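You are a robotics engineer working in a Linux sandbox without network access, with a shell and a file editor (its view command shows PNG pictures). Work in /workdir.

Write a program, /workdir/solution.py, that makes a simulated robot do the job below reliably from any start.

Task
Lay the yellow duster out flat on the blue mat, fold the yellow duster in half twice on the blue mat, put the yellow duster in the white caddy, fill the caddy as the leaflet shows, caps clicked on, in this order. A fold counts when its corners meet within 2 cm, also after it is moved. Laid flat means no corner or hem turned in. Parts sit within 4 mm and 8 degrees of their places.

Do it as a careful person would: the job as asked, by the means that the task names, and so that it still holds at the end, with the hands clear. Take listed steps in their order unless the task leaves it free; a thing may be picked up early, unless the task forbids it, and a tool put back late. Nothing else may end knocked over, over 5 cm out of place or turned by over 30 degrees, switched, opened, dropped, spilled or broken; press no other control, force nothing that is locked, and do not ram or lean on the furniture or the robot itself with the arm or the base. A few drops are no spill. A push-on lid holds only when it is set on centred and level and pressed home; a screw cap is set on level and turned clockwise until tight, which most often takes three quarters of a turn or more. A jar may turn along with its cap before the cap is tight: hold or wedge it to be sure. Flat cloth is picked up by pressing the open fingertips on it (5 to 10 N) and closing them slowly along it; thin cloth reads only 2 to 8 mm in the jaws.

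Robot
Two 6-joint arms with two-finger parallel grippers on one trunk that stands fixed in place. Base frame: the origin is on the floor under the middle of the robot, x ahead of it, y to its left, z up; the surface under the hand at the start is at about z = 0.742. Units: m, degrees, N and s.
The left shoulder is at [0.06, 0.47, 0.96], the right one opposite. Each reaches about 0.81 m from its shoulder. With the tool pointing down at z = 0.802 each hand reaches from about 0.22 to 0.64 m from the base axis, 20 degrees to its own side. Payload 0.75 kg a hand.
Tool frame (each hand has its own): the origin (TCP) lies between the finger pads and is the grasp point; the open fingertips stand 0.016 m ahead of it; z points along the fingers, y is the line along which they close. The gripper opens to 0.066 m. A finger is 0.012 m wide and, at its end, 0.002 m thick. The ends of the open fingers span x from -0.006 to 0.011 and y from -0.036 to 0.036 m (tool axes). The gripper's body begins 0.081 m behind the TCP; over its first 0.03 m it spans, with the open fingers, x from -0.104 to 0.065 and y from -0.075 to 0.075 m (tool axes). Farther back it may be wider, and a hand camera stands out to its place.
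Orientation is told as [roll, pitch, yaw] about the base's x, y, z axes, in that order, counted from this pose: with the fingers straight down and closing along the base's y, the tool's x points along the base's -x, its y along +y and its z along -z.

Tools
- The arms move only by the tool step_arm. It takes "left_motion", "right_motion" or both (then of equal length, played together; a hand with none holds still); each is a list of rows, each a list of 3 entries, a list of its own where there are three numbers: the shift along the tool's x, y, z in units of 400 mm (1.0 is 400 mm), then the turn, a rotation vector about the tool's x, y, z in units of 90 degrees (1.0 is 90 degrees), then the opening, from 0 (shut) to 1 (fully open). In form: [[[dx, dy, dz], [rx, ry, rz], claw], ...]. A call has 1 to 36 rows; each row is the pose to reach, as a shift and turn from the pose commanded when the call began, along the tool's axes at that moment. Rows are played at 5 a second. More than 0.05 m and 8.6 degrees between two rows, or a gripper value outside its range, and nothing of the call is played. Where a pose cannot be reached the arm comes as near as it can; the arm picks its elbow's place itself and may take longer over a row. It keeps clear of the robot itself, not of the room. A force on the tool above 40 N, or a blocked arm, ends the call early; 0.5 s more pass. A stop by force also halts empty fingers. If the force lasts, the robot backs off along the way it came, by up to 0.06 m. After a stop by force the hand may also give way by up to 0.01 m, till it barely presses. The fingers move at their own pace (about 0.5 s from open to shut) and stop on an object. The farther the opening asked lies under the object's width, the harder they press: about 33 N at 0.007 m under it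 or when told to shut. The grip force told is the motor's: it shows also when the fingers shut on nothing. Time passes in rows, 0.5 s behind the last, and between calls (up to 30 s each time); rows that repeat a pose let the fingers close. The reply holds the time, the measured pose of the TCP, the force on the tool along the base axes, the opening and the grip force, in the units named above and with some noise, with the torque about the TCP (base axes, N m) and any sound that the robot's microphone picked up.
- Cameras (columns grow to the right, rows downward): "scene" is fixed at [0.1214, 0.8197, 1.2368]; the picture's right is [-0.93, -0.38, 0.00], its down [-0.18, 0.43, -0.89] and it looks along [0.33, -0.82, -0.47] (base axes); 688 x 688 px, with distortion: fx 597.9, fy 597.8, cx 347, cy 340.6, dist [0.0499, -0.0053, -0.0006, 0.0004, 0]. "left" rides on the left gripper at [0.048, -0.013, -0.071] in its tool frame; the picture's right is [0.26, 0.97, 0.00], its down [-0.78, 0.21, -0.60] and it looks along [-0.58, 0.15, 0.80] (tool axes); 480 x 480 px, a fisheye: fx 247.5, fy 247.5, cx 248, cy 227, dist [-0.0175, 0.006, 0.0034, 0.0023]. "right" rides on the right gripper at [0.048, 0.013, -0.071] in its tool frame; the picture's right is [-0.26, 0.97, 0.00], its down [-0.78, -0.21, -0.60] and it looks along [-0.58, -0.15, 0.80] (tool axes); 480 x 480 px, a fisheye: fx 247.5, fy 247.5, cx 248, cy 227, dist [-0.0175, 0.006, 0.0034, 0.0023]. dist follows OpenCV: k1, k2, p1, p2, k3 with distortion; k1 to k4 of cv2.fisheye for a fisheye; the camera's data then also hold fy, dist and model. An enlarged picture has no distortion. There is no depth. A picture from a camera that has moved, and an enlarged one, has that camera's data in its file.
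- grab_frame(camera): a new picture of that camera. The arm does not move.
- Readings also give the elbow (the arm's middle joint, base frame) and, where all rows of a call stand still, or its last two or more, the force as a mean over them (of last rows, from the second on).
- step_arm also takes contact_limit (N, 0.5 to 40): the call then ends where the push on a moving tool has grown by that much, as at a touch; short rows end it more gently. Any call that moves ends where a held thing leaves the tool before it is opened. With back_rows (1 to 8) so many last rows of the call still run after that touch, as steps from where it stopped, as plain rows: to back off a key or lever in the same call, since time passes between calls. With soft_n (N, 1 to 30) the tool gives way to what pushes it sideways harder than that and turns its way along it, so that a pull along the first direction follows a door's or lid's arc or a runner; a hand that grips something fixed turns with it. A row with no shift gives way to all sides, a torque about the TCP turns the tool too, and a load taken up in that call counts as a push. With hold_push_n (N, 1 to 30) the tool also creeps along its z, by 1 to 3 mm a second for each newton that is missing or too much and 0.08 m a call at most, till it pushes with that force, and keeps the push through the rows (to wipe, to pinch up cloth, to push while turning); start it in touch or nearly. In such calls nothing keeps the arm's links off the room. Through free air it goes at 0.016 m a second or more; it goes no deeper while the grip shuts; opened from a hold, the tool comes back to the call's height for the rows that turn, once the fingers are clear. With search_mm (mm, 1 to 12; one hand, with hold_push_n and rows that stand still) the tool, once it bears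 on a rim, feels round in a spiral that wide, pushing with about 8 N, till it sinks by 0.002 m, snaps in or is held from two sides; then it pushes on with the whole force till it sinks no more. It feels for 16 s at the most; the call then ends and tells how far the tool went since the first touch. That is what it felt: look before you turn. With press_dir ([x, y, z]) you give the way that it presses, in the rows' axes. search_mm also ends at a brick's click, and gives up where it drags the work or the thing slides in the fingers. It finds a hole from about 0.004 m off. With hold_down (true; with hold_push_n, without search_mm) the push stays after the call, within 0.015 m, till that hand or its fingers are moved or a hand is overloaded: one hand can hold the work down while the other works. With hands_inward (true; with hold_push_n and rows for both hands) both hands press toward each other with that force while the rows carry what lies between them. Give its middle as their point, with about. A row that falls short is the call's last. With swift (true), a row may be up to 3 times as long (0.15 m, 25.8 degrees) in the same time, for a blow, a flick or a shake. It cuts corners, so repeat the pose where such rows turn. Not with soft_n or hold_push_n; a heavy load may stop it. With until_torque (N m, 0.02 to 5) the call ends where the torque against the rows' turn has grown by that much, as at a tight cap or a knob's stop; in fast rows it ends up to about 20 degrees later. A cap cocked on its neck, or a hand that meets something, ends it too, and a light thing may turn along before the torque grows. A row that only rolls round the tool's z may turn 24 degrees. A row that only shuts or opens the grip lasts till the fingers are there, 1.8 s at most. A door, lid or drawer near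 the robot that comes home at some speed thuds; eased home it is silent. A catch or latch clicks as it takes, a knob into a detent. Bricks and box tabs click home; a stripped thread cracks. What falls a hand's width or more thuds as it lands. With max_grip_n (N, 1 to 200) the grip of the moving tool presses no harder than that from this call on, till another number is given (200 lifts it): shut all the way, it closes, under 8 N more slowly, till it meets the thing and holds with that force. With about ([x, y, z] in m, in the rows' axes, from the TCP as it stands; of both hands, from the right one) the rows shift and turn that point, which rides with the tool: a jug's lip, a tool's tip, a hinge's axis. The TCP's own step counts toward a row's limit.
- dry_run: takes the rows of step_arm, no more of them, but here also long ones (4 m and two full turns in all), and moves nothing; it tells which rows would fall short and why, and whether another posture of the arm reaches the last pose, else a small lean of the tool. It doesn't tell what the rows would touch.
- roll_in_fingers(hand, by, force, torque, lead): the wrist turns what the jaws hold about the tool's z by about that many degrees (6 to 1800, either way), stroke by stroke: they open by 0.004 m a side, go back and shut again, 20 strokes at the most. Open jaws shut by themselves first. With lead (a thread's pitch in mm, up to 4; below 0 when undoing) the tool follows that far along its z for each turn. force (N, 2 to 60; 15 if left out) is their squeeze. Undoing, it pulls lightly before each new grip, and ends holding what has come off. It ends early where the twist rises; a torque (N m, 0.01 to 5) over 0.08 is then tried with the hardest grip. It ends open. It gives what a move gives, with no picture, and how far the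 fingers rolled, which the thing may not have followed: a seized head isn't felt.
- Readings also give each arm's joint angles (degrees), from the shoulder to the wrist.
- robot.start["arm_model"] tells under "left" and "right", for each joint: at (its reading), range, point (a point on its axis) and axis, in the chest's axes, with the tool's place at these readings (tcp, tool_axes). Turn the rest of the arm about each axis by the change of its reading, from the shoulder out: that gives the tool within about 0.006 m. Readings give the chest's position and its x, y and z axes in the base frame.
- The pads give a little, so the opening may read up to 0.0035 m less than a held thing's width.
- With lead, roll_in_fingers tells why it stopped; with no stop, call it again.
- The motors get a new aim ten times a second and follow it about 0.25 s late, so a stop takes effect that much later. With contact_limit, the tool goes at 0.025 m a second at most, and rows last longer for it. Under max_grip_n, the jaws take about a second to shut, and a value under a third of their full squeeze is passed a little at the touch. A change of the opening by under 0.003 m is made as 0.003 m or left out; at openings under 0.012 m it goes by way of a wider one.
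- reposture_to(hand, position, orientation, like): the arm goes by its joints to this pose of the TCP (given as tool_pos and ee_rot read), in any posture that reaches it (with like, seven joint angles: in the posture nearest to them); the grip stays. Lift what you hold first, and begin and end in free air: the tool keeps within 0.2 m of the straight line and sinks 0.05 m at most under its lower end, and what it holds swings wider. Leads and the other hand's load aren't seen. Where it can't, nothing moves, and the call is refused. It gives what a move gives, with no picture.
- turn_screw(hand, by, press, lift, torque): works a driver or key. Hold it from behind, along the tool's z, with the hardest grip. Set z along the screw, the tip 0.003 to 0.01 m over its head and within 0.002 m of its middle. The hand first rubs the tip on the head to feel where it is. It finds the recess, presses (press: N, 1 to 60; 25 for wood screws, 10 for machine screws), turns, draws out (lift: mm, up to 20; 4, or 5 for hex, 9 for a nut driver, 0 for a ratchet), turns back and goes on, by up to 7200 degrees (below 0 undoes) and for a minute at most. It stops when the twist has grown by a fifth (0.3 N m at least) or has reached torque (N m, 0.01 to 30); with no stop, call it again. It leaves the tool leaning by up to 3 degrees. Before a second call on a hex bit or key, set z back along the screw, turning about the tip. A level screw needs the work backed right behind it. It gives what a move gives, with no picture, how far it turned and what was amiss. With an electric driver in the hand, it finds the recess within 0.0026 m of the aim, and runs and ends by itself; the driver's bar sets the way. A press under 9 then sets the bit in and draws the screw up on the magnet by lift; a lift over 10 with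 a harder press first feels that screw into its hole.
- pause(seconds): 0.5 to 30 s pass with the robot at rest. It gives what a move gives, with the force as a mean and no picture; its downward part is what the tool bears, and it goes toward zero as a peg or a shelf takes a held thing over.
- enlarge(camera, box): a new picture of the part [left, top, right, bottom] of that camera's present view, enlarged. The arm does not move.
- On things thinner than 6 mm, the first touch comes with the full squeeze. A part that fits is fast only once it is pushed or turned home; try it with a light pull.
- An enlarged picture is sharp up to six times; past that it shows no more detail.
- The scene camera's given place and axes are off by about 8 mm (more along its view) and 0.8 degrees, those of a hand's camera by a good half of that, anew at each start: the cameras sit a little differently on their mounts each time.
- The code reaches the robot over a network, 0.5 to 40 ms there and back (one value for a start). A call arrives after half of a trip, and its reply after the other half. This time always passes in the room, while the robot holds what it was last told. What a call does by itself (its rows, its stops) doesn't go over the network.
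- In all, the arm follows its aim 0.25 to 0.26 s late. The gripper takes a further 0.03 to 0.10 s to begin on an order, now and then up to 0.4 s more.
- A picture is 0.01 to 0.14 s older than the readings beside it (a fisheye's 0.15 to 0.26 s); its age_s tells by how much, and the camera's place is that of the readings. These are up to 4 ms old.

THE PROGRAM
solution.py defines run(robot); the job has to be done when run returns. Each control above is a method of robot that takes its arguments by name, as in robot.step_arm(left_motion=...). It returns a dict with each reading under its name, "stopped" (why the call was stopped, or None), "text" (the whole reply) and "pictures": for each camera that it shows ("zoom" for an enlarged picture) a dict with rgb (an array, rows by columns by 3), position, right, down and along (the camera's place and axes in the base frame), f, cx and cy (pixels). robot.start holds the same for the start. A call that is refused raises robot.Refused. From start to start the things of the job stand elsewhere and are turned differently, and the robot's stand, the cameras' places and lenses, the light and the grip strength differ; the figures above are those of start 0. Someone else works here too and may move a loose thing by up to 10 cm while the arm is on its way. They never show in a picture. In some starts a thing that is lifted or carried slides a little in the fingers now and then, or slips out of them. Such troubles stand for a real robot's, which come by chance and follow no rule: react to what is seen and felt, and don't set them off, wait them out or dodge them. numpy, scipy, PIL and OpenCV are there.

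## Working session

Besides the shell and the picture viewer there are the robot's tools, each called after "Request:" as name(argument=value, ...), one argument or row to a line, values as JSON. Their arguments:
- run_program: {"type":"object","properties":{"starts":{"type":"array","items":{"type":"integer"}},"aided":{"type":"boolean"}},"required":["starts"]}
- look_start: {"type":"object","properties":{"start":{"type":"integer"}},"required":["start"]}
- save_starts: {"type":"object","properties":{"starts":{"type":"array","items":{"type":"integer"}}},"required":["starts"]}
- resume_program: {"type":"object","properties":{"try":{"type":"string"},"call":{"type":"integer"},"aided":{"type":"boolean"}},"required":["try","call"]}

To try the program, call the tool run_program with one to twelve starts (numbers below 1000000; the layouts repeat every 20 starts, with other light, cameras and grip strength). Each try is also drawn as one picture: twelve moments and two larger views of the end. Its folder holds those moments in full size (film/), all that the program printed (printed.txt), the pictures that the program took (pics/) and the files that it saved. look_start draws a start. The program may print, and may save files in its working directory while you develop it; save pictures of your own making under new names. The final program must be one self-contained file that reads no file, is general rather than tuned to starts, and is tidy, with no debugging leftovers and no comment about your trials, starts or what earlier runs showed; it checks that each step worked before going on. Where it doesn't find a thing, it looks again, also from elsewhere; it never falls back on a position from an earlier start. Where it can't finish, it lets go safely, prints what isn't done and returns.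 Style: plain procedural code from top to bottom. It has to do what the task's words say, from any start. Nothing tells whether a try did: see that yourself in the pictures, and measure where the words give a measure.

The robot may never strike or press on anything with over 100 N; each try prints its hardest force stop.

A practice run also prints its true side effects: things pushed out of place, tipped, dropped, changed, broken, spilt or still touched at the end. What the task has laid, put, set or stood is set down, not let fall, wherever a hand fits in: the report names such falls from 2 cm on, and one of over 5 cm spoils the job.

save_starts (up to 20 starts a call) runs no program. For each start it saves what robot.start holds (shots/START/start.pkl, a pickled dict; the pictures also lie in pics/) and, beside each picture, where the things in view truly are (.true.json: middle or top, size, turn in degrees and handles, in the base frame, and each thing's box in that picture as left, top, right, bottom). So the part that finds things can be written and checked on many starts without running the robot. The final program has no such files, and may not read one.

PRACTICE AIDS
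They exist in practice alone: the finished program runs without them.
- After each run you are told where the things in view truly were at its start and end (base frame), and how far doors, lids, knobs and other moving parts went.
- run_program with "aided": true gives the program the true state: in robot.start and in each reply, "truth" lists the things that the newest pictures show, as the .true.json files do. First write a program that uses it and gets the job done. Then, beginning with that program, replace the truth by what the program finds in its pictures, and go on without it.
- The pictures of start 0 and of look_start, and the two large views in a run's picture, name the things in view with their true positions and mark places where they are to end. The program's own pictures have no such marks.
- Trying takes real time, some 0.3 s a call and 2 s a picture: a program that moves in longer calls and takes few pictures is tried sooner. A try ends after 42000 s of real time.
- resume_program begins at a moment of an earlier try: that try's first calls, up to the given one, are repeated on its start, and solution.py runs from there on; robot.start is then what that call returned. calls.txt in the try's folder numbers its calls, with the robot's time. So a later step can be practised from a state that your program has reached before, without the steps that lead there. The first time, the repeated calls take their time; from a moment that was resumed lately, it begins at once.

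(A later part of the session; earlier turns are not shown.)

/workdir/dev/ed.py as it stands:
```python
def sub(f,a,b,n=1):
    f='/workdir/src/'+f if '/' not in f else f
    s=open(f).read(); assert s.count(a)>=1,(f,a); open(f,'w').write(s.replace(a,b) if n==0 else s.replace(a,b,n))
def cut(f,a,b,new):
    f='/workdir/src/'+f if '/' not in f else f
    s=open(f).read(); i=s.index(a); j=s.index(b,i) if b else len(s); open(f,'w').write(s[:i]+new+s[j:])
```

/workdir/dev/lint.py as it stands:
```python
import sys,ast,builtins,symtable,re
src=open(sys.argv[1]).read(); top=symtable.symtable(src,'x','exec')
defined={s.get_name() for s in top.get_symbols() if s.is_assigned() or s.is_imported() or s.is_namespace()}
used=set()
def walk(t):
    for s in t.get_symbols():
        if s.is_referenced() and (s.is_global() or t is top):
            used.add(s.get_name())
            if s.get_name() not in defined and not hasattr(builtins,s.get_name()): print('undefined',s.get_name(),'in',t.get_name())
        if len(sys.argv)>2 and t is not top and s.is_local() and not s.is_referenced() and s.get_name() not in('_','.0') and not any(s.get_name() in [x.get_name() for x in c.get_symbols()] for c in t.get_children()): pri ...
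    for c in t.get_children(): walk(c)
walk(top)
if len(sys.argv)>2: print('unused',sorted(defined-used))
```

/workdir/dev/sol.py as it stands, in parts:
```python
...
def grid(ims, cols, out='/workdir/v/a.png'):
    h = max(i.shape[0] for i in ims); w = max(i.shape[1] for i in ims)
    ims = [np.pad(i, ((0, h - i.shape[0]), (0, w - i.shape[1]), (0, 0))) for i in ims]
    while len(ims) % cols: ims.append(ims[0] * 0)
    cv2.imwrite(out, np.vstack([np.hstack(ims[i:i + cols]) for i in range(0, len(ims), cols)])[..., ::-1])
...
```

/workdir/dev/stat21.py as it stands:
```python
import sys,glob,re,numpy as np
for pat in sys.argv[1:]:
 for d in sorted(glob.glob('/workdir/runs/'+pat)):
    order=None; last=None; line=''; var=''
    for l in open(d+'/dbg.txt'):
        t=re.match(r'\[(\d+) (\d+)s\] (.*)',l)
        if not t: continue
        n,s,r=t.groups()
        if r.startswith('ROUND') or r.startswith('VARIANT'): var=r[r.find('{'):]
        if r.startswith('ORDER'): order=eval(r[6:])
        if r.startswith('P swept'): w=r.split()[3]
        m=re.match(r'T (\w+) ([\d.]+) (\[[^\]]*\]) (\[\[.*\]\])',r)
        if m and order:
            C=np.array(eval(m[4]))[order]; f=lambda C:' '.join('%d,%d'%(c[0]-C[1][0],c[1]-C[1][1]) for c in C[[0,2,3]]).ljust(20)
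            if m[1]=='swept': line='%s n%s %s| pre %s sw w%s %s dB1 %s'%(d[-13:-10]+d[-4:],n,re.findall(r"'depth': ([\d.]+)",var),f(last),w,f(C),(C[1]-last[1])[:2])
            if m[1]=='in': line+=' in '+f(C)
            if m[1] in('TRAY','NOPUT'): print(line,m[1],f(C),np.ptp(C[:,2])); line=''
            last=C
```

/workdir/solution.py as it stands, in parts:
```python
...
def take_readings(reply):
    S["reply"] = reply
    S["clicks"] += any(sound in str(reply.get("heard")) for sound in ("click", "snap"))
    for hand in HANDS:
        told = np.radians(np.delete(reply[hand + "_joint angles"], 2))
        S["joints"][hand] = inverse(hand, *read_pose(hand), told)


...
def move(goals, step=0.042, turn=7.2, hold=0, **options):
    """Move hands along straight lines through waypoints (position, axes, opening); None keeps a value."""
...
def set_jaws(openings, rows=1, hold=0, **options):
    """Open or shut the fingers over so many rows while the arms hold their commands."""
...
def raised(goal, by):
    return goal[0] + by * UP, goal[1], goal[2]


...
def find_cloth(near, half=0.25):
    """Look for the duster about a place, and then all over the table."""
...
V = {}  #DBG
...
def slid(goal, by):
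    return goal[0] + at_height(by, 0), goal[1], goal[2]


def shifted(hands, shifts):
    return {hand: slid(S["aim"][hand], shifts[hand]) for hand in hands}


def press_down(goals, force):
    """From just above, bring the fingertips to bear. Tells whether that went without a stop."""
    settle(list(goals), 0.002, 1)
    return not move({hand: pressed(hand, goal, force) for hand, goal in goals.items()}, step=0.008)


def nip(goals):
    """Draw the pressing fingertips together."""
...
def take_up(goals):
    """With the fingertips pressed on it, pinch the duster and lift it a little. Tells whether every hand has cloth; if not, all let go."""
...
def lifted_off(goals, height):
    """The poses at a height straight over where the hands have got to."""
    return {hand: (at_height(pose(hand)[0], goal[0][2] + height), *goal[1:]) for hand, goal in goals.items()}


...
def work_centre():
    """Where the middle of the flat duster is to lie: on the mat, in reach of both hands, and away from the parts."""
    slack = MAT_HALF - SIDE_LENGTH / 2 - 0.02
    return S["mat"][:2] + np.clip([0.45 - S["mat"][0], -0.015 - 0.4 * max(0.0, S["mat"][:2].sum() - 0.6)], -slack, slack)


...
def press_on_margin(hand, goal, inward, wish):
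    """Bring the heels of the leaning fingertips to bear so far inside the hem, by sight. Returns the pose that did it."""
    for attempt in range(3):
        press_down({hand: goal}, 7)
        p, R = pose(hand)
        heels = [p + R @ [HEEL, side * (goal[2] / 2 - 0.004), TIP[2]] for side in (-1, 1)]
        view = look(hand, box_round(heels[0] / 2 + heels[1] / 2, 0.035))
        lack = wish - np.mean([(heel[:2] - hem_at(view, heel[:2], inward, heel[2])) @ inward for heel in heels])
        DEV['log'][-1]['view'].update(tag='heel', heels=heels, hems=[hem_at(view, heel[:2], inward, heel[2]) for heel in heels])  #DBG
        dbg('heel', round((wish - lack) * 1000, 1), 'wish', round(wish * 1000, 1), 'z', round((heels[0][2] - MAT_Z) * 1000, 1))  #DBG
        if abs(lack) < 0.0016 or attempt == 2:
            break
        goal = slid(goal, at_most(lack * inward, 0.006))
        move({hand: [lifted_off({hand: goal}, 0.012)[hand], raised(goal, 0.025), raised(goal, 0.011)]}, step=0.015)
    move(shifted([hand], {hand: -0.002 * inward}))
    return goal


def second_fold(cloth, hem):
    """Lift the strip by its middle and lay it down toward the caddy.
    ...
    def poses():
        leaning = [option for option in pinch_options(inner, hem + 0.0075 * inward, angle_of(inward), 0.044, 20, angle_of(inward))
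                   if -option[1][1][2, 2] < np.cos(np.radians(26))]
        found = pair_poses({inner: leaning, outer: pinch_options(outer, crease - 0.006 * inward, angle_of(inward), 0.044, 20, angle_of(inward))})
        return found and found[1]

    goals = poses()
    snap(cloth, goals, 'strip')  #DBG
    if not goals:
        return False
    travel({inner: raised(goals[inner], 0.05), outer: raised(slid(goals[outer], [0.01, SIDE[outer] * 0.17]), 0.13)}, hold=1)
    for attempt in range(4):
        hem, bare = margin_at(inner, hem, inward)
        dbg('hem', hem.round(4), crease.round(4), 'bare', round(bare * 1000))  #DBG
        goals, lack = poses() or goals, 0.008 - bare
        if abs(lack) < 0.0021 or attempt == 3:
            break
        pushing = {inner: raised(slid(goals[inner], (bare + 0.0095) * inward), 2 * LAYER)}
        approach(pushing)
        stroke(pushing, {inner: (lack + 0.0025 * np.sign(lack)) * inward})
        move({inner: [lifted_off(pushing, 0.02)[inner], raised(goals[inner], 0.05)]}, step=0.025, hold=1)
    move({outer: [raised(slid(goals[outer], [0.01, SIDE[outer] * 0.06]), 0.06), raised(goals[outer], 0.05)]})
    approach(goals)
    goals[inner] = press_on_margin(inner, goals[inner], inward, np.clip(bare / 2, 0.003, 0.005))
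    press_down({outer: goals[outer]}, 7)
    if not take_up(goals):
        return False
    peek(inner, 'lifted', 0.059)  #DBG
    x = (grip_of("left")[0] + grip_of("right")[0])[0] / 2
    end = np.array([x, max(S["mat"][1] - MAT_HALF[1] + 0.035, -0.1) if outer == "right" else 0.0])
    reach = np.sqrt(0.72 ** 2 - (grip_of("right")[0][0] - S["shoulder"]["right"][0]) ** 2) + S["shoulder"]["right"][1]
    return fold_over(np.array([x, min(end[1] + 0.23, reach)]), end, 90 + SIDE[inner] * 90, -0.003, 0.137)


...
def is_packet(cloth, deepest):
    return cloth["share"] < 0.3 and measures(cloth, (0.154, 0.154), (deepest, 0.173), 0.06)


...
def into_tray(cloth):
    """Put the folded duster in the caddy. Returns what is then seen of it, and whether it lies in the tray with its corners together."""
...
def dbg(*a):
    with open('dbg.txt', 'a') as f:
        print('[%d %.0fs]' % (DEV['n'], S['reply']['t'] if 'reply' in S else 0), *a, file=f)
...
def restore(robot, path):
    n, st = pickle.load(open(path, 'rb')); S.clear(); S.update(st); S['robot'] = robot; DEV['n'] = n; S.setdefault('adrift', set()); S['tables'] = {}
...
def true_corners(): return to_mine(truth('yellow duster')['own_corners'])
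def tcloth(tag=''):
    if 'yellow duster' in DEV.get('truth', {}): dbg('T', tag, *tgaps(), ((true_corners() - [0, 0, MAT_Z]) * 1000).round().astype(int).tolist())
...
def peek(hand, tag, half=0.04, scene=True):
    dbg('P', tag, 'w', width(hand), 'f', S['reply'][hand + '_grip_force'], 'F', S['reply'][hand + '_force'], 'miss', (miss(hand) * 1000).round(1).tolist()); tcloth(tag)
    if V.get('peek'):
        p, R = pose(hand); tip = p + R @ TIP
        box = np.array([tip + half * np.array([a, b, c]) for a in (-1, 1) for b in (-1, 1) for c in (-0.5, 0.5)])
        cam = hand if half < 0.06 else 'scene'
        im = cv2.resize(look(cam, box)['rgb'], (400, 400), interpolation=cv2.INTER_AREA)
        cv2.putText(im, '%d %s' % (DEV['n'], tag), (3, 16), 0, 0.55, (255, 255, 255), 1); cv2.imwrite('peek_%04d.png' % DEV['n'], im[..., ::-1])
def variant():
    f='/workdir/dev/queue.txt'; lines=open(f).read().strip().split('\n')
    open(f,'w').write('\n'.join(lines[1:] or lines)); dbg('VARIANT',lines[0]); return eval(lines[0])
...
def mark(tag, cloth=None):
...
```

```bash
cd /workdir && grep -H "P swept\|P in \|T NOPUT\|T TRAY" runs/04[2345]_*/dbg.txt | cut -c6-110 | sed 's/_start//; s/dbg.txt//' | grep -v " T " ; python3 dev/stat21.py '04[2345]_*'
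```

```text
0424800/:[221 344s] P swept w 0.0046 f 15.2 F [-3.4, -6.0, 1.4] miss [1.1, 1.2, 0.9]
0424800/:[222 348s] P in w 0.0046 f 16.0 F [0.4, 0.1, 1.4] miss [2.4, 2.1, -0.4]
0424842/:[205 311s] P swept w 0.0042 f 17.3 F [-5.7, -8.5, 1.0] miss [0.1, -0.6, 1.6]
0424842/:[206 316s] P in w 0.0042 f 17.9 F [-0.6, 1.1, 2.2] miss [0.7, -1.3, -0.1]
0424863/:[229 325s] P swept w 0.005 f 15.3 F [-5.4, -5.8, 0.8] miss [1.4, 0.7, 3.3]
0424863/:[230 330s] P in w 0.005 f 15.6 F [1.5, 1.0, 2.2] miss [1.9, 1.1, 2.4]
0424926/:[195 290s] P swept w 0.0048 f 15.9 F [-5.0, -5.8, 1.2] miss [0.1, 0.5, 1.9]
0424926/:[196 295s] P in w 0.0048 f 16.2 F [1.3, 0.6, 1.6] miss [1.1, -1.1, -0.1]
0424968/:[195 294s] P swept w 0.0041 f 16.0 F [-4.8, -5.9, 1.3] miss [0.8, -0.0, 2.9]
0424968/:[196 299s] P in w 0.0041 f 15.4 F [1.4, 1.5, 3.1] miss [1.7, 1.1, 1.9]
0424989/:[196 283s] P swept w 0.0 f 4.0 F [-4.6, -4.4, 1.6] miss [-0.6, -0.0, 0.9]
0424989/:[206 297s] P swept w 0.0 f 8.1 F [-3.6, -5.8, 0.8] miss [-0.5, 0.5, 0.9]
0424989/:[217 312s] P swept w 0.002 f 17.2 F [-4.1, -5.1, 1.9] miss [1.5, 0.3, 2.6]
0424989/:[218 317s] P in w 0.002 f 17.5 F [-0.2, 0.0, 1.5] miss [2.4, 0.1, 1.6]
0425010/:[231 332s] P swept w 0.0049 f 19.2 F [-3.2, -5.5, 0.7] miss [1.4, 0.5, 0.9]
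0425010/:[232 336s] P in w 0.0049 f 19.3 F [1.8, 0.6, 2.4] miss [1.0, -0.9, 0.4]
0425031/:[236 342s] P swept w 0.0 f 4.4 F [-5.0, -5.4, 1.2] miss [1.7, 1.1, 2.6]
0425031/:[248 358s] P swept w 0.002 f 19.2 F [-1.9, -5.5, 1.3] miss [-0.5, 0.4, 1.5]
0425031/:[249 362s] P in w 0.002 f 18.8 F [1.4, 1.1, 2.3] miss [-0.1, -0.7, 0.2]
0435073/:[191 284s] P swept w 0.0046 f 16.6 F [-4.5, -6.5, 1.6] miss [1.0, 1.1, 2.6]
0435073/:[192 289s] P in w 0.0046 f 16.3 F [0.4, 0.6, 2.1] miss [2.6, 0.3, 1.1]
0435094/:[176 274s] P swept w 0.0044 f 15.7 F [-2.6, -5.1, 2.0] miss [0.8, -0.6, 0.8]
0435094/:[177 279s] P in w 0.0044 f 16.1 F [0.6, 1.5, 1.7] miss [1.8, -0.5, 1.3]
0435115/:[284 438s] P swept w 0.004 f 18.9 F [-4.0, -4.8, 1.6] miss [1.0, 0.1, 1.6]
0435115/:[285 442s] P in w 0.004 f 17.9 F [1.2, 1.6, 1.3] miss [1.1, -0.6, 0.1]
0435179/:[219 304s] P swept w 0.004 f 22.0 F [-3.5, -6.0, 1.1] miss [1.2, 2.5, 3.2]
0435179/:[220 309s] P in w 0.004 f 21.9 F [0.3, 0.2, 2.9] miss [2.3, 1.7, 3.9]
0435182/:[190 287s] P swept w 0.0021 f 17.6 F [-4.8, -8.5, 0.2] miss [-1.3, 0.5, 1.1]
0435182/:[191 291s] P in w 0.0021 f 16.7 F [0.0, 1.4, 2.3] miss [1.5, 1.2, 1.7]
0435232/:[243 355s] P swept w 0.0043 f 15.9 F [-6.7, -10.0, 1.1] miss [0.9, 0.6, 1.6]
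0435232/:[244 359s] P in w 0.0043 f 15.8 F [0.4, 0.8, 2.6] miss [0.1, -1.0, 1.0]
0435241/:[231 331s] P swept w 0.0021 f 14.7 F [-7.2, -9.5, 1.9] miss [-0.1, 0.5, 1.5]
0435241/:[232 335s] P in w 0.0021 f 15.4 F [0.0, 1.2, 3.1] miss [0.9, 0.2, 1.5]
0445303/:[316 478s] P swept w 0.0046 f 15.8 F [-4.5, -5.9, 1.8] miss [-0.5, -0.2, 0.3]
0445303/:[317 482s] P in w 0.0046 f 15.9 F [-1.2, 0.4, 2.5] miss [2.4, 0.0, 3.0]
0445303/:[323 488s] CHECKPOINT TRAY0 323
0445342/:[394 658s] P swept w 0.0021 f 18.8 F [-3.7, -8.8, 0.8] miss [-0.3, 1.1, 0.8]
0445342/:[395 662s] P in w 0.0021 f 19.4 F [0.8, -0.1, 4.1] miss [-0.3, -0.3, -0.8]
0445342/:[401 669s] CHECKPOINT TRAY1 401
0445368/:[196 304s] P swept w 0.002 f 17.1 F [-4.0, -6.5, 1.7] miss [0.0, 0.4, 1.5]
0445368/:[197 309s] P in w 0.002 f 17.2 F [1.3, 0.9, 2.1] miss [-0.3, -0.5, 1.1]
0445368/:[203 316s] CHECKPOINT TRAY0 203
0445404/:[215 329s] P swept w 0.002 f 16.3 F [-4.2, -5.1, 0.9] miss [-0.3, -0.0, 0.6]
0445404/:[216 333s] P in w 0.002 f 15.5 F [0.0, -0.2, 3.0] miss [1.6, -0.1, 1.4]
0445404/:[222 339s] CHECKPOINT TRAY0 222
0445474/:[200 306s] P swept w 0.0042 f 13.3 F [-4.1, -4.4, 1.3] miss [-0.2, 0.4, 0.8]
0445474/:[201 311s] P in w 0.0042 f 14.0 F [1.1, 1.2, 3.2] miss [2.0, 0.7, 0.9]
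0445474/:[207 317s] CHECKPOINT TRAY0 207
0445509/:[189 291s] P swept w 0.0022 f 16.0 F [-4.0, -5.5, 1.0] miss [0.1, -0.4, 0.7]
0445509/:[190 295s] P in w 0.0022 f 16.3 F [1.2, 0.6, 2.0] miss [1.7, -0.2, 2.2]
0445509/:[196 301s] CHECKPOINT TRAY0 196
0455520/:[663 936s] P swept w 0.0027 f 21.8 F [-3.8, -5.6, 1.4] miss [1.5, -0.7, 1.4]
0455520/:[669 941s] CHECKPOINT NOPUT2 669
0455520/:[675 951s] P swept w 0.0107 f 13.9 F [-4.6, -6.3, 1.9] miss [0.3, -0.8, 1.3]
0455520/:[677 955s] P in w 0.0107 f 14.1 F [0.4, 1.1, 2.9] miss [1.2, 1.5, 1.8]
0455520/:[684 961s] CHECKPOINT TRAY2 684
0455521/:[427 600s] P swept w 0.0041 f 16.7 F [-7.1, -10.0, 1.6] miss [-0.1, -0.7, 1.5]
0455521/:[429 605s] P in w 0.0041 f 15.7 F [0.9, 0.3, 1.6] miss [0.5, -1.6, 0.8]
0455521/:[436 611s] CHECKPOINT TRAY1 436
0455522/:[226 324s] P swept w 0.0023 f 16.1 F [-4.0, -8.6, 0.5] miss [1.7, -0.2, 0.8]
0455522/:[232 330s] CHECKPOINT NOPUT0 232
0455522/:[237 340s] P swept w 0.0023 f 15.4 F [-3.7, -8.8, 1.6] miss [1.8, 1.4, 2.8]
0455522/:[239 344s] P in w 0.0023 f 15.6 F [1.2, 1.2, 2.2] miss [1.5, -0.7, 2.5]
0455522/:[250 353s] CHECKPOINT TRAY0 250
0455522/:[564 834s] P swept w 0.0 f 7.0 F [1.9, 1.8, -0.3] miss [0.0, 0.0, 0.0]
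0455522/:[574 842s] CHECKPOINT NOPUT2 574
0455522/:[580 853s] P swept w 0.002 f 14.7 F [-4.0, -8.2, 1.7] miss [-0.1, -0.3, 0.3]
0455522/:[582 857s] P in w 0.0023 f 15.9 F [-0.3, 1.0, 3.6] miss [0.4, 0.2, 1.5]
0455522/:[589 864s] CHECKPOINT TRAY2 589
0455529/:[224 309s] P swept w 0.004 f 16.2 F [-4.1, -4.8, 1.5] miss [1.8, -0.4, 2.2]
0455529/:[226 314s] P in w 0.004 f 16.9 F [0.5, 0.7, 2.7] miss [1.9, -0.4, 2.0]
0455529/:[233 320s] CHECKPOINT TRAY0 233
0455529/:[595 869s] P swept w 0.0 f 9.8 F [-3.6, -5.2, 0.4] miss [0.6, 1.0, 1.5]
0455529/:[601 874s] CHECKPOINT NOPUT2 601
0455529/:[606 884s] P swept w 0.0025 f 17.0 F [-1.3, -3.0, 0.5] miss [-2.3, 0.6, 0.8]
0455529/:[608 888s] P in w 0.0025 f 17.5 F [0.2, 0.5, 2.5] miss [0.6, 0.3, 0.1]
0455529/:[615 894s] CHECKPOINT TRAY2 615
0455532/:[326 474s] P swept w 0.0052 f 15.0 F [-5.4, -9.1, 0.2] miss [0.4, 0.7, 1.1]
0455532/:[328 478s] P in w 0.0052 f 15.1 F [0.7, 0.8, 2.8] miss [0.7, -0.4, 1.0]
0455532/:[335 485s] CHECKPOINT TRAY1 335
0455532/:[618 932s] P swept w 0.0019 f 18.0 F [-5.0, -9.7, 1.4] miss [0.8, 0.1, 1.1]
0455532/:[624 937s] CHECKPOINT NOPUT2 624
0455532/:[629 947s] P swept w 0.0026 f 17.3 F [-5.6, -10.0, 1.7] miss [0.1, 1.4, 1.0]
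0455532/:[631 951s] P in w 0.0026 f 16.5 F [0.0, 1.5, 3.8] miss [0.3, -0.5, -0.5]
0455532/:[638 957s] CHECKPOINT TRAY2 638
0455537/:[213 303s] P swept w 0.0018 f 16.4 F [-2.4, -3.5, 1.0] miss [0.3, 0.2, 0.2]
0455537/:[219 308s] CHECKPOINT NOPUT0 219
0455537/:[224 319s] P swept w 0.0 f 21.2 F [1.9, 0.6, -0.5] miss [0.0, 0.0, 0.0]
0455537/:[234 327s] CHECKPOINT NOPUT0 234
0455537/:[239 336s] P swept w 0.0 f 22.1 F [2.2, 1.7, 0.2] miss [0.0, 0.0, 0.0]
0455537/:[249 344s] CHECKPOINT NOPUT0 249
0424800 n221 ['0.018']| pre 5,-7 4,6 5,6         sw w0.0046 5,-7 2,2 4,1         dB1 [0 0] in 1,-9 3,0 4,0         TRAY 1,-9 3,0 4,0         10
0424842 n205 ['0.021']| pre 5,-4 -3,-2 1,3       sw w0.0042 5,-3 -2,-3 2,-2      dB1 [ 0 -2] in 5,-4 -1,0 7,4        TRAY 5,-4 -1,0 7,4        7
0424863 n229 ['0.018']| pre 22,0 -6,0 11,6       sw w0.005 20,1 -6,-1 8,-1      dB1 [ 1 -1] in 18,-1 -5,1 8,0       TRAY 18,-1 -5,2 8,0       14
0424926 n195 ['0.018']| pre 21,-2 -10,5 -4,7     sw w0.0048 20,-1 -11,0 -4,-2    dB1 [ 0 -1] in 19,1 -10,0 3,2       TRAY 19,1 -10,-1 3,1      7
0424968 n195 ['0.021']| pre 9,2 1,8 -2,3         sw w0.0041 9,2 2,6 -2,0         dB1 [0 0] in 6,-3 1,4 1,3         TRAY 6,-3 2,4 0,2         9
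0424989 n217 ['0.018']| pre 5,-3 20,9 1,-5       sw w0.002 5,-3 20,9 3,-9       dB1 [0 0] in 3,-4 21,0 -13,-37    TRAY 3,-4 21,0 -13,-37    19
0425010 n231 ['0.024']| pre 6,-5 1,6 6,11        sw w0.0049 6,-5 1,1 5,4         dB1 [0 0] in 5,-5 2,0 5,4         TRAY 5,-5 2,0 5,3         5
0425031 n248 ['0.021']| pre 38,14 20,10 13,-3    sw w0.002 38,13 20,10 11,-12   dB1 [0 0] in 34,10 17,12 9,-21    TRAY 34,9 17,11 9,-22     10
0435073 n191 ['0.024']| pre 9,0 11,8 11,8        sw w0.0046 8,0 9,5 8,2          dB1 [1 0] in 5,-5 8,2 8,2         TRAY 5,-5 8,2 7,1         10
0435094 n176 ['0.021']| pre 6,-6 -9,4 -6,1       sw w0.0044 6,-6 -8,-2 -5,-5     dB1 [ 0 -1] in 4,-6 -7,-1 -3,-1     TRAY 4,-6 -7,0 -4,-2      14
0435115 n284 ['0.018']| pre 15,3 -38,-4 -26,0    sw w0.004 16,2 -38,-8 -27,-8   dB1 [-3 -1] in 35,-5 -30,-9 -3,-6   TRAY 35,-5 -30,-9 -3,-6   8
0435179 n219 ['0.018']| pre 8,5 0,8 6,12         sw w0.004 8,5 -1,5 3,7         dB1 [ 0 -3] in 4,1 -6,3 0,6         TRAY 5,1 -5,3 0,5         5
0435182 n190 ['0.024']| pre 2,-6 16,13 1,-5      sw w0.0021 2,-6 17,13 2,-6      dB1 [0 0] in 1,-6 15,15 4,-1      TRAY 1,-7 15,14 4,-2      7
0435232 n243 ['0.018']| pre 1,-11 5,6 6,5        sw w0.0043 1,-11 4,2 5,-2       dB1 [0 0] in 0,-9 3,2 6,2         TRAY 0,-9 3,2 6,2         14
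0435241 n231 ['0.024']| pre 2,-6 28,36 7,15      sw w0.0021 2,-5 33,36 13,12     dB1 [ 0 -1] in 2,-2 35,38 16,12     TRAY 2,-2 35,38 16,13     4
0445303 n316 []| pre 0,-4 1,3 13,9        sw w0.0046 0,-4 2,2 13,4        dB1 [ 0 -2] in -2,-4 3,4 15,9       TRAY -2,-4 2,4 15,9       12
0445342 n394 []| pre 4,-6 -1,1 5,4        sw w0.0021 4,-6 0,-1 6,-3       dB1 [0 0] in 3,-6 -1,1 8,1        TRAY 3,-7 -1,1 8,1        7
0445368 n196 []| pre 2,-10 0,5 5,4        sw w0.002 2,-9 0,2 3,-3        dB1 [ 0 -1] in -1,-10 0,2 -1,-11    TRAY -1,-10 0,2 0,-10     12
0445404 n215 []| pre -4,-10 -3,4 5,0      sw w0.002 -4,-11 -3,4 4,-4     dB1 [0 1] in -4,-14 -4,2 5,-15    TRAY -4,-14 -4,2 5,-15    25
0445474 n200 []| pre 2,-8 3,7 8,6         sw w0.0042 2,-7 3,3 8,-1        dB1 [ 0 -1] in 1,-6 4,5 11,3        TRAY 1,-7 4,4 11,2        11
0445509 n189 []| pre 13,-9 1,4 7,0        sw w0.0022 12,-13 -1,1 2,-9     dB1 [1 4] in 13,-14 -1,0 0,-18    TRAY 13,-14 -2,0 -1,-17   14
0455520 n663 []| pre 19,8 7,20 3,12       sw w0.0027 20,9 6,13 -1,-5      dB1 [-1 -1] NOPUT 20,9 6,13 -1,-5      5
0455520 n675 []| pre 20,9 6,13 -1,-5      sw w0.0107 19,7 5,11 -2,-5      dB1 [1 2] in 18,8 4,8 -4,-11      TRAY 18,8 4,8 -4,-10      5
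0455521 n427 []| pre 3,-8 4,4 5,4         sw w0.0041 3,-6 4,2 6,-1        dB1 [ 0 -2] in 2,-8 4,2 10,3        TRAY 2,-8 4,2 10,3        13
0455522 n226 []| pre 18,-2 2,13 4,8       sw w0.0023 18,-2 3,10 3,-5      dB1 [0 0] NOPUT 18,-2 3,10 3,-4      9
0455522 n237 []| pre 18,-2 3,10 3,-4      sw w0.0023 18,-4 2,9 -8,-13     dB1 [0 1] in 19,-5 1,7 -15,-29    TRAY 19,-5 1,7 -15,-29    17
0455522 n564 []| pre 9,-7 -11,14 -15,8    sw w0.0 9,-7 -11,14 -15,8    dB1 [0 0] NOPUT 9,-7 -11,14 -15,8    2
0455522 n580 []| pre 9,-7 -11,14 -15,8    sw w0.002 10,-9 -11,12 -16,-1  dB1 [-1  2] in 1,-11 -9,13 -20,-11  TRAY 0,-11 -9,13 -20,-11  4
0455529 n224 []| pre 13,17 -4,15 -6,11    sw w0.004 13,17 -5,13 -9,2     dB1 [0 0] in 12,11 -3,13 -6,7     TRAY 12,11 -3,13 -6,7     7
0455529 n595 []| pre 33,10 -1,14 3,5      sw w0.0 33,10 0,13 0,-8      dB1 [0 0] NOPUT 33,10 0,13 0,-8      3
0455529 n606 []| pre 33,10 0,13 0,-8      sw w0.0025 33,10 -1,12 0,-15    dB1 [0 1] in 21,7 0,7 2,-25       TRAY 21,6 0,6 2,-25       4
0455532 n326 []| pre 13,-1 -11,0 -8,3     sw w0.0052 12,0 -10,-3 -5,-4    dB1 [ 1 -1] in 10,-2 -8,0 -1,-1     TRAY 10,-1 -8,0 -1,-1     17
0455532 n618 []| pre 13,1 3,2 4,0         sw w0.0019 13,1 3,2 3,-5        dB1 [0 0] NOPUT 13,1 3,2 2,-5        10
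0455532 n629 []| pre 13,1 3,2 2,-5        sw w0.0026 12,0 3,4 1,-4        dB1 [1 1] in 10,-5 1,5 1,-2       TRAY 10,-5 1,5 1,-2       11
0455537 n213 []| pre 12,-3 9,8 2,-3       sw w0.0018 11,-3 9,8 1,-6       dB1 [1 0] NOPUT 11,-3 9,7 1,-6       4
0455537 n224 []| pre 11,-3 9,7 1,-6       sw w0.0 11,-4 8,8 1,-6       dB1 [0 1] NOPUT 11,-4 8,8 1,-6       4
0455537 n239 []| pre 11,-4 8,8 1,-6       sw w0.0 11,-4 8,7 1,-7       dB1 [0 0] NOPUT 11,-4 8,7 1,-7       4
```

```bash
cd /workdir && cp -r src dev/src_045 && sed -n 40,75p runs/045_start5529/dbg.txt | cut -c1-200; cat dev/e15.py | head -40; cat build.py
```

```text
[115 178s] SIZE [176, 322] 0.562
[117 181s] read l [353.0, 132.0] rim [-34.0, 0.0] [[-33.0, -0.0]]
[118 181s] read r [355.0, -186.0] rim [-36.0, 0.0] [[-33.0, 4.0]]
[118 181s] T even0 0.54 [315, 32, 315, 33, 313, 320] [[322, -182, 3], [319, 133, 2], [350, 129, 10], [355, -186, 4]]
[125 190s] stroked ('l', [-33.0, -5.0], [-1.0, 0.0], 1, 0) ('r', [-33.0, -4.0], [1.0, -0.0], 0, 0)
[127 192s] read l [320.0, 120.0] rim [-1.0, 13.0] [[0.0, 13.0]]
[128 192s] read r [335.0, -187.0] rim [-16.0, -1.0] [[-15.0, 6.0]]
[128 192s] T even1 0.51 [314, 14, 311, 18, 303, 322] [[319, -180, 2], [319, 134, 2], [320, 123, 11], [335, -187, 5]]
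[133 198s] stroked ('l', [-0.0, 8.0], [0.0, -1.0], 1, 0) ('r', [-13.0, -3.0], [0.0, 0.0], -1, 1)
[135 200s] read l [320.0, 133.0] rim [-1.0, -0.0] []
[136 200s] read r [319.0, -181.0] rim [-0.0, -7.0] [[7.0, -6.0]]
[136 200s] T even2 0.51 [314, 6, 317, 10, 310, 321] [[319, -180, 1], [319, 134, 2], [319, 130, 6], [325, -187, 4]]
[142 207s] stroked ('l', [0.0, -6.0], [-2.0, 0.0], 1, 0) ('r', [3.0, -9.0], [-0.0, -0.0], -1, 1)
[144 209s] read l [319.0, 121.0] rim [-1.0, 12.0] [[1.0, 12.0]]
[145 209s] read r [330.0, -193.0] rim [-11.0, 0.0] [[-11.0, 13.0]]
[145 209s] T even3 0.51 [314, 14, 316, 18, 303, 327] [[319, -180, 2], [319, 134, 2], [319, 123, 10], [330, -193, 4]]
[150 215s] stroked ('r', [-8.0, 3.0], [0.0, -0.0], -1, 1)
[152 216s] read r [326.0, -190.0] rim [-7.0, 0.0] [[-7.0, 9.0]]
[152 216s] T even4 0.51 [315, 14, 312, 12, 304, 323] [[319, -181, 1], [319, 134, 2], [319, 123, 10], [327, -189, 4]]
[155 219s] T ALIGNED 0.51 [315, 14, 312, 12, 304, 323] [[319, -181, 1], [319, 134, 2], [319, 123, 10], [327, -189, 4]]
[155 219s] CHECKPOINT ALIGNED0 155
[155 219s] SIZE [162, 325] 0.524
[157 223s] hem [ 0.3165 -0.0252] [ 0.4753 -0.0261] bare 6
[162 229s] heel 4.0 wish 3.0 z 2.5
[166 236s] nip ('l', 36, 0, 0.0, 13.5, [-6.0, 1.0, -10.0]) ('r', 18, 0, 0.0088, 17.9, [-7.0, 1.0, -9.0])
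[171 240s] STOP stopped in row 1 (left hand): the held thing left the tool; the commanded pose is now the measured one
[172 243s] nip ('l', 36, 0, 0.0016, 18.0, [0.0, 0.0, -0.0])
[173 245s] P lifted w 0.0016 f 18.0 F [0.2, 0.1, -3.4] miss [0.9, 0.3, 0.7]
[173 245s] T lifted 0.46 [280, 11, 285, 18, 275, 291] [[318, -164, 4], [317, 116, 1], [322, 111, 9], [333, -174, 4]]
[175 248s] P hang w 0.0016 f 17.8 F [1.6, -5.6, -1.3] miss [-0.7, -1.8, 1.6]
[175 248s] T hang 0.08 [9, 31, 60, 27, 34, 33] [[322, 133, 15], [314, 137, 12], [310, 157, 35], [329, 108, 7]]
[177 251s] P down w 0.0016 f 18.3 F [-2.5, 11.6, 3.2] miss [-0.5, 0.3, 5.4]
[177 251s] T down 0.25 [14, 12, 25, 21, 11, 16] [[316, 29, 1], [313, 43, 3], [308, 33, 7], [329, 46, 1]]
[187 260s] T FOLD2 0.27 [15, 12, 24, 21, 11, 16] [[316, 29, 1], [313, 44, 3], [309, 34, 8], [329, 46, 1]]
[187 260s] CHECKPOINT FOLD20 187
[187 260s] SIZE [168, 161] 0.274
def sizes(cloth):
    near, far = by_nearness(cloth['box']); return [round(norm(near['left'] - far['left']) * 1000), round(norm(near['left'] - near['right']) * 1000), round(cloth['share'], 3)]

def one_round(cloth, toward, r):
    cloth = lay_flat(cloth, toward); checkpoint('flat%d' % r); tcloth('FLAT')
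    C = true_corners(); o = np.argsort(C[:, 0])
    T = sorted(o[:2], key=lambda i: -C[i, 1]); B = sorted(o[2:], key=lambda i: -C[i, 1])
    dbg('ORDER', [int(i) for i in (T[1], B[1], B[0], T[0])])
    ok = first_fold(cloth); cloth = find_cloth(work_centre()); tcloth('FOLD1'); dbg('SIZE1', ok, sizes(cloth)); snap(cloth, (), 'fold1')
    if not ok or cloth['share'] > 0.64 or sizes(cloth)[0] > 215 or sizes(cloth)[1] > 350: return cloth, direction(180)
    below = even_out({h: loose_corner(cloth, h) for h in HANDS}, 2, np.array([0, -V['bias']]))
    cloth = find_cloth(work_centre()); tcloth('ALIGNED'); dbg('SIZEA', below is not None, sizes(cloth)); checkpoint('al%d' % r)
    if below is None: snap(cloth, (), 'uneven'); return cloth, direction(180)
    ok = second_fold(cloth, (below['left'][0] + below['right'][0]) / 2); cloth = find_cloth(work_centre()); tcloth('FOLD2'); dbg('SIZE2', ok, sizes(cloth)); checkpoint('f2%d' % r)
    snap(cloth, (), 'fold2')
    if not ok or cloth['share'] > 0.35 or max(sizes(cloth)) > 195: return cloth, direction(135)
    below = even_out({'left': loose_corner(cloth, 'left')}, 4, 0)
    cloth = find_cloth(cloth['centre']); tcloth('EVEN2'); dbg('SIZEE', below is not None, sizes(cloth)); checkpoint('ev%d' % r)
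    for attempt in range(2):
        ok = put_away(cloth, V['depth'] + 0.008 * attempt)
        cloth = find_cloth(S['caddy'][:2] if ok else cloth['centre'], 0.2)
        if ok: break
    tcloth('TRAY'); dbg('SIZET', ok, sizes(cloth), ((cloth['box'].mean(0) - S['caddy'][:2]) * 1000).round()); snap(cloth, (), 'tray'); checkpoint('tray%d' % r)
    if ok and max(sizes(cloth)) < 195:
        below = even_out({'right': loose_corner(cloth, 'left')}, 4, 0); tcloth('END'); dbg('EVENT', below is not None)
    return cloth, direction(135)

def body(robot):
    k = start_no() // 20 % 12
    V.update(steps=16, open=0.032, skim=0.004, taut=0.004, s_in=0.022, peek=1, bare=0.014, slack2=-0.003)
    begin(robot); views = calibrate(); heap = describe_cloth(views); true_parts()
    cloth, toward = find_cloth(heap['centre']), unit([1, -0.35])
    for r in range(9):
        j = k + r
        V.update(s_force=[3.5, 5.5][j % 2], bias=[0, 0.006][j // 2 % 2], n_in=[0.009, 0.012][j // 3 % 2], pat=j % 3 > 0, depth=[0.03, 0.04][(j + j // 4) % 2])
        V['bare'] = V['n_in'] + 0.005
        dbg('ROUND', r, {n: V[n] for n in ('s_force', 'bias', 'n_in', 'pat', 'depth')})
        cloth, toward = one_round(cloth, toward, r)
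        if S['reply']['t'] > 520: break
import sys, glob
# build.py [experiment.py]: concatenates src/*.py (+ devtools + experiment) into solution.py
code=''.join(open(f).read() for f in sorted(glob.glob('/workdir/src/*.py')))
lib=code+open('/workdir/dev/devtools.py').read()
open('/workdir/dev/sol.py','w').write(lib)
if len(sys.argv)>1: code=lib+'\n'+open(sys.argv[1]).read()+'\ndef run(robot):\n    dev_run(robot, body)\n'
else:
    import re
    code=re.sub(r'(?m)^.*#DBG\n','',code).rstrip()+'\n'
compile(code,'solution.py','exec')
open('/workdir/solution.py','w').write(code)
```

```bash
cd /workdir && grep -n "ALIGNED\|^\[[0-9]* [0-9]*s\] hem\|ORDER\|heel" runs/045_start5537/dbg.txt | head -8 | cut -c1-200
PYTHONPATH=dev python3 - <<'E'
from ed import *
sub('j_fold',"""    move(shifted([hand], {hand: -0.002 * inward}))
    return goal""","""    move(shifted([hand], {hand: V['bias'] * inward}))
    return goal


def pinch_deeper(hand, goal, inward):
    \"\"\"Let go of the ridge that has been pinched up, and pinch it farther in. Returns the pose that did it.\"\"\"
    over = lifted_off({hand: goal}, V['up'])[hand]
    move({hand: over[:2]}, step=0.01)
    peek(hand, 'first', 0.035)  #DBG
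    set_jaws({hand: V['reopen']}, hold=1)
    peek(hand, 'opened', 0.035)  #DBG
    goal = slid((*goal[:2], V['reopen']), V['deeper'] * inward)
    move({hand: raised(goal, V['up'])}, step=0.006)
    press_down({hand: goal}, V['force'])
    peek(hand, 'again', 0.035)  #DBG
    nip({hand: goal})
    return goal""")
sub('j_fold',"""    if not take_up(goals):
        return False
    peek(inner""","""    if V['deeper']:
        nip(goals)
        goals[inner] = pinch_deeper(inner, goals[inner], inward)
    if not take_up(goals):
        return False
    peek(inner""")
sub('j_fold',"crease - 0.006 * inward","crease - 0.005 * inward")
sub('j_fold',"0.008 - bare","V['bare'] - bare")
E
cat > dev/e19.py <<'E'
def body(robot):
    restore(robot, '/workdir/runs/045_start5537/ck_ALIGNED0.pkl'); take_readings(robot.start)
    V.update(c_off=0.003, peek=1, bias=0.0, up=0.008, reopen=0.044, deeper=0.012, force=4, bare=0.008, put=0); V.update(variant())
    cloth = find_cloth(work_centre())
    dbg('ORDER', ORDER); tcloth('ALIGNED')
    C = true_corners(); hem = (C[ORDER[1]] + C[ORDER[2]])[:2] / 2
    folded = second_fold(cloth, hem); cloth = find_cloth(work_centre()); mark('FOLD2', cloth); is_packet(cloth, 0.176)
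    if V['put']:
        into_tray(cloth)
E
echo "ORDER = $(grep -m1 ORDER runs/045_start5537/dbg.txt | sed 's/.*ORDER //')" >> dev/e19.py; tail -1 dev/e19.py
printf "dict(put=1)\ndict(reopen=0.028,force=2)\ndict(deeper=0,bias=0.0015)\n" > dev/queue.txt
python3 build.py dev/e19.py && python3 dev/lint.py solution.py
```

```text
39:[121 186s] ORDER [2, 3, 0, 1]
60:[155 228s] T ALIGNED 0.5 [7, 317, 9, 317, 324, 310] [[318, 98, 4], [319, 91, 4], [322, -226, 5], [318, -219, 1]]
61:[155 228s] CHECKPOINT ALIGNED0 155
63:[157 232s] hem [ 0.3116 -0.0612] [ 0.4709 -0.058 ] bare 7
64:[162 237s] heel 3.5 wish 3.5 z 1.2
150:[346 517s] ORDER [2, 1, 0, 3]
178:[398 580s] T ALIGNED 0.51 [316, 10, 314, 9, 321, 309] [[325, 108, 4], [299, -207, 1], [306, -213, 3], [323, 101, 9]]
179:[398 580s] CHECKPOINT ALIGNED1 398
ORDER = [2, 3, 0, 1]
Traceback (most recent call last):
  File "<stdin>", line 2, in <module>
  File "/workdir/dev/ed.py", line 3, in sub
    s=open(f).read(); assert s.count(a)>=1,(f,a); open(f,'w').write(s.replace(a,b) if n==0 else s.replace(a,b,n))
      ~~~~^^^
FileNotFoundError: [Errno 2] No such file or directory: '/workdir/src/j_fold'
```

```bash
cd /workdir && cat dev/ed.py && PYTHONPATH=dev python3 - <<'E'
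from ed import *
sub('j_fold.py',"""    move(shifted([hand], {hand: -0.002 * inward}))
    return goal""","""    move(shifted([hand], {hand: V['bias'] * inward}))
    return goal


def pinch_deeper(hand, goal, inward):
    \"\"\"Let go of the ridge that has been pinched up, and pinch it farther in. Returns the pose that did it.\"\"\"
    over = lifted_off({hand: goal}, V['up'])[hand]
    move({hand: over[:2]}, step=0.01)
    peek(hand, 'first', 0.035)  #DBG
    set_jaws({hand: V['reopen']}, hold=1)
    peek(hand, 'opened', 0.035)  #DBG
    goal = slid((*goal[:2], V['reopen']), V['deeper'] * inward)
    move({hand: raised(goal, V['up'])}, step=0.006)
    press_down({hand: goal}, V['force'])
    peek(hand, 'again', 0.035)  #DBG
    nip({hand: goal})
    return goal""")
sub('j_fold.py',"""    if not take_up(goals):
        return False
    peek(inner""","""    if V['deeper']:
        nip(goals)
        goals[inner] = pinch_deeper(inner, goals[inner], inward)
    if not take_up(goals):
        return False
    peek(inner""")
sub('j_fold.py',"crease - 0.006 * inward","crease - 0.005 * inward")
sub('j_fold.py',"0.008 - bare","V['bare'] - bare")
E
python3 build.py dev/e19.py && python3 dev/lint.py solution.py; grep -n "def pressed" -A12 src/*.py
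```

```text
def sub(f,a,b,n=1):
    f='/workdir/src/'+f if '/' not in f else f
    s=open(f).read(); assert s.count(a)>=1,(f,a); open(f,'w').write(s.replace(a,b) if n==0 else s.replace(a,b,n))
def cut(f,a,b,new):
    f='/workdir/src/'+f if '/' not in f else f
    s=open(f).read(); i=s.index(a); j=s.index(b,i) if b else len(s); open(f,'w').write(s[:i]+new+s[j:])
src/b_kin.py:101:def pressed(hand, goal, force):
src/b_kin.py-102-    """The pose to aim at so that the soft arm bears straight down on goal with a force."""
src/b_kin.py-103-    q = inverse(hand, *goal[:2])
src/b_kin.py-104-    p, _, (hinge, wrist_hinge, elbow, wrist) = forward(hand, q)
src/b_kin.py-105-    for joint, axis, point in ((1, hinge, S["shoulder"][hand]), (2, hinge, elbow), (4, wrist_hinge, wrist)):
src/b_kin.py-106-        q[joint] -= force * SOFTNESS[joint] * np.cross(axis, p - point)[2]
src/b_kin.py-107-    return (*forward(hand, q)[:2], goal[2])
src/b_kin.py-108-
src/b_kin.py-109-
src/b_kin.py-110-def sag(hand, q):
src/b_kin.py-111-    """How far gravity pulls each joint off its command (radians)."""
src/b_kin.py-112-    p, R, (hinge, wrist_hinge, elbow, wrist) = forward(hand, q)
src/b_kin.py-113-    shoulder = S["shoulder"][hand]
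```

Request:
resume_program(
  try="045_start5537",
  call=155,
  aided=true,
)

```text
start 5537: the program ran to its end; ended at 294 s after 51 calls; force stops 0; side effects: none; picture: runs/046_start5537/film.png
truly, at the start (base frame, m): yellow duster middle [0.367, 0.277, 0.766], its own corners [[0.42, 0.317, 0.741], [0.465, 0.242, 0.741], [0.327, 0.285, 0.802], [0.314, 0.368, 0.741]], 20% lying open; blue mat top [0.516, -0.04, 0.742], turned -90.0 degrees; white caddy top [0.469, -0.375, 0.745], turned -90.0 degrees; screen mist bottle middle [0.608, 0.233, 0.79], turned -59.0 degrees; swab tube middle [0.736, 0.234, 0.781], turned -174.0 degrees; lens brush middle [0.691, 0.311, 0.783], turned 100.0 degrees; air blower middle [0.528, 0.382, 0.797], turned 180.0 degrees; bottle cap middle [0.498, 0.298, 0.755], turned -40.0 degrees; tube cap middle [0.668, 0.263, 0.747], turned 102.0 degrees
truly, at the end (base frame, m): yellow duster middle [0.404, -0.035, 0.749], its own corners [[0.338, 0.058, 0.744], [0.337, 0.041, 0.749], [0.338, 0.036, 0.743], [0.319, 0.022, 0.745]], 27% lying open; blue mat top [0.516, -0.04, 0.742], turned -90.0 degrees; white caddy top [0.469, -0.375, 0.745], turned -90.0 degrees; screen mist bottle middle [0.608, 0.233, 0.79], turned -59.0 degrees; swab tube middle [0.736, 0.234, 0.781], turned -174.0 degrees; lens brush middle [0.691, 0.311, 0.783], turned 100.0 degrees; air blower middle [0.528, 0.382, 0.797], turned 180.0 degrees; bottle cap middle [0.498, 0.298, 0.755], turned -40.0 degrees; tube cap middle [0.668, 0.263, 0.747], turned 102.0 degrees
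```

```bash
cd /workdir; cut -c1-190 runs/046_start5537/dbg.txt; cat > dev/pk8.py <<'E'
import sys,glob,os,re
sys.path.insert(0,'/workdir/dev')
from sol import *
ims=[]
size=int(sys.argv[1]); cols=int(sys.argv[2])
for name in sys.argv[3:]:
    d=glob.glob('/workdir/runs/'+name)[0]
    for f in sorted(glob.glob(d+'/peek_*.png')): ims.append(cv2.resize(cv2.imread(f)[...,::-1],(size,size),interpolation=cv2.INTER_AREA))
grid(ims,cols)
E
python3 dev/pk8.py 380 4 '046_*'
```

```text
[155 228s] VARIANT dict(put=1)
[158 229s] ORDER [2, 3, 0, 1]
[158 229s] T ALIGNED 0.5 [7, 317, 9, 317, 324, 310] [[318, 98, 4], [319, 91, 4], [322, -226, 5], [318, -219, 1]]
[160 233s] hem [ 0.3115 -0.0601] [ 0.4716 -0.056 ] bare 7
[165 238s] heel 3.0 wish 3.5 z 0.9
[169 247s] nip ('l', 36, 0, 0.0, 5.6, [-0.0, 9.0, -10.0]) ('r', 18, 0, 0.0077, 19.8, [-2.0, -4.0, -10.0])
[170 248s] P first w 0.0 f 6.4 F [0.4, -1.3, -1.1] miss [0.0, 0.0, 0.0]
[170 248s] T first 0.46 [13, 304, 18, 307, 313, 298] [[321, 97, 3], [330, 88, 4], [331, -216, 7], [315, -210, 1]]
[172 249s] P opened w 0.0437 f 0.0 F [1.2, -1.5, -1.2] miss [0.1, 0.4, -0.1]
[172 249s] T opened 0.46 [13, 304, 18, 307, 313, 298] [[321, 97, 3], [330, 88, 4], [331, -216, 7], [315, -210, 1]]
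[175 251s] P again w 0.0437 f 0.0 F [-5.5, 8.8, 5.4] miss [9.8, 7.8, -5.5]
[175 251s] T again 0.46 [13, 304, 18, 307, 313, 298] [[321, 97, 3], [330, 88, 4], [331, -216, 7], [315, -210, 1]]
[177 254s] nip ('l', 36, 0, 0.0018, 16.9, [6.0, 8.0, -5.0])
[178 255s] nip ('l', 36, 0, 0.0018, 17.2, [6.0, 8.0, -5.0]) ('r', 18, 0, 0.0077, 20.0, [-2.0, -4.0, -10.0])
[179 256s] P lifted w 0.0018 f 16.5 F [2.6, -10.6, -4.4] miss [3.0, 2.4, -3.0]
[179 256s] T lifted 0.45 [11, 285, 27, 271, 292, 265] [[322, 91, 3], [331, 84, 4], [323, -201, 6], [307, -180, 1]]
[181 261s] P hang w 0.0018 f 16.8 F [2.1, -6.9, -1.3] miss [-0.2, 2.2, -2.3]
[181 261s] T hang 0.09 [20, 33, 40, 39, 22, 24] [[340, 133, 1], [337, 145, 17], [331, 114, 8], [317, 143, 31]]
[183 264s] P down w 0.0018 f 16.6 F [-3.3, 12.8, 2.8] miss [1.0, 0.8, -0.1]
[183 264s] T down 0.26 [10, 12, 25, 41, 20, 33] [[335, 55, 2], [335, 46, 6], [335, 35, 1], [316, 19, 3]]
[191 271s] T FOLD2 0.27 [9, 13, 24, 40, 20, 34] [[334, 55, 2], [335, 47, 5], [334, 35, 1], [316, 19, 4]]
[191 271s] CHECKPOINT FOLD20 191
[191 271s] SIZE [175, 169] 0.28
[195 277s] caddy [-0.0008  0.0016 -0.7279] 5.44
[200 289s] P swept w 0.0021 f 15.3 F [-4.5, -7.4, 1.3] miss [-0.1, 1.6, 1.7]
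[200 289s] T swept 0.26 [18, 8, 24, 41, 22, 26] [[334, 57, 2], [333, 40, 7], [334, 35, 1], [315, 21, 3]]
[206 294s] T NOPUT 0.27 [18, 8, 24, 41, 22, 26] [[334, 57, 2], [333, 40, 7], [334, 35, 1], [315, 21, 3]]
[206 294s] CHECKPOINT NOPUT0 206
[206 294s] SIZE [174, 174] 0.281
[206 294s] wall 1515
```

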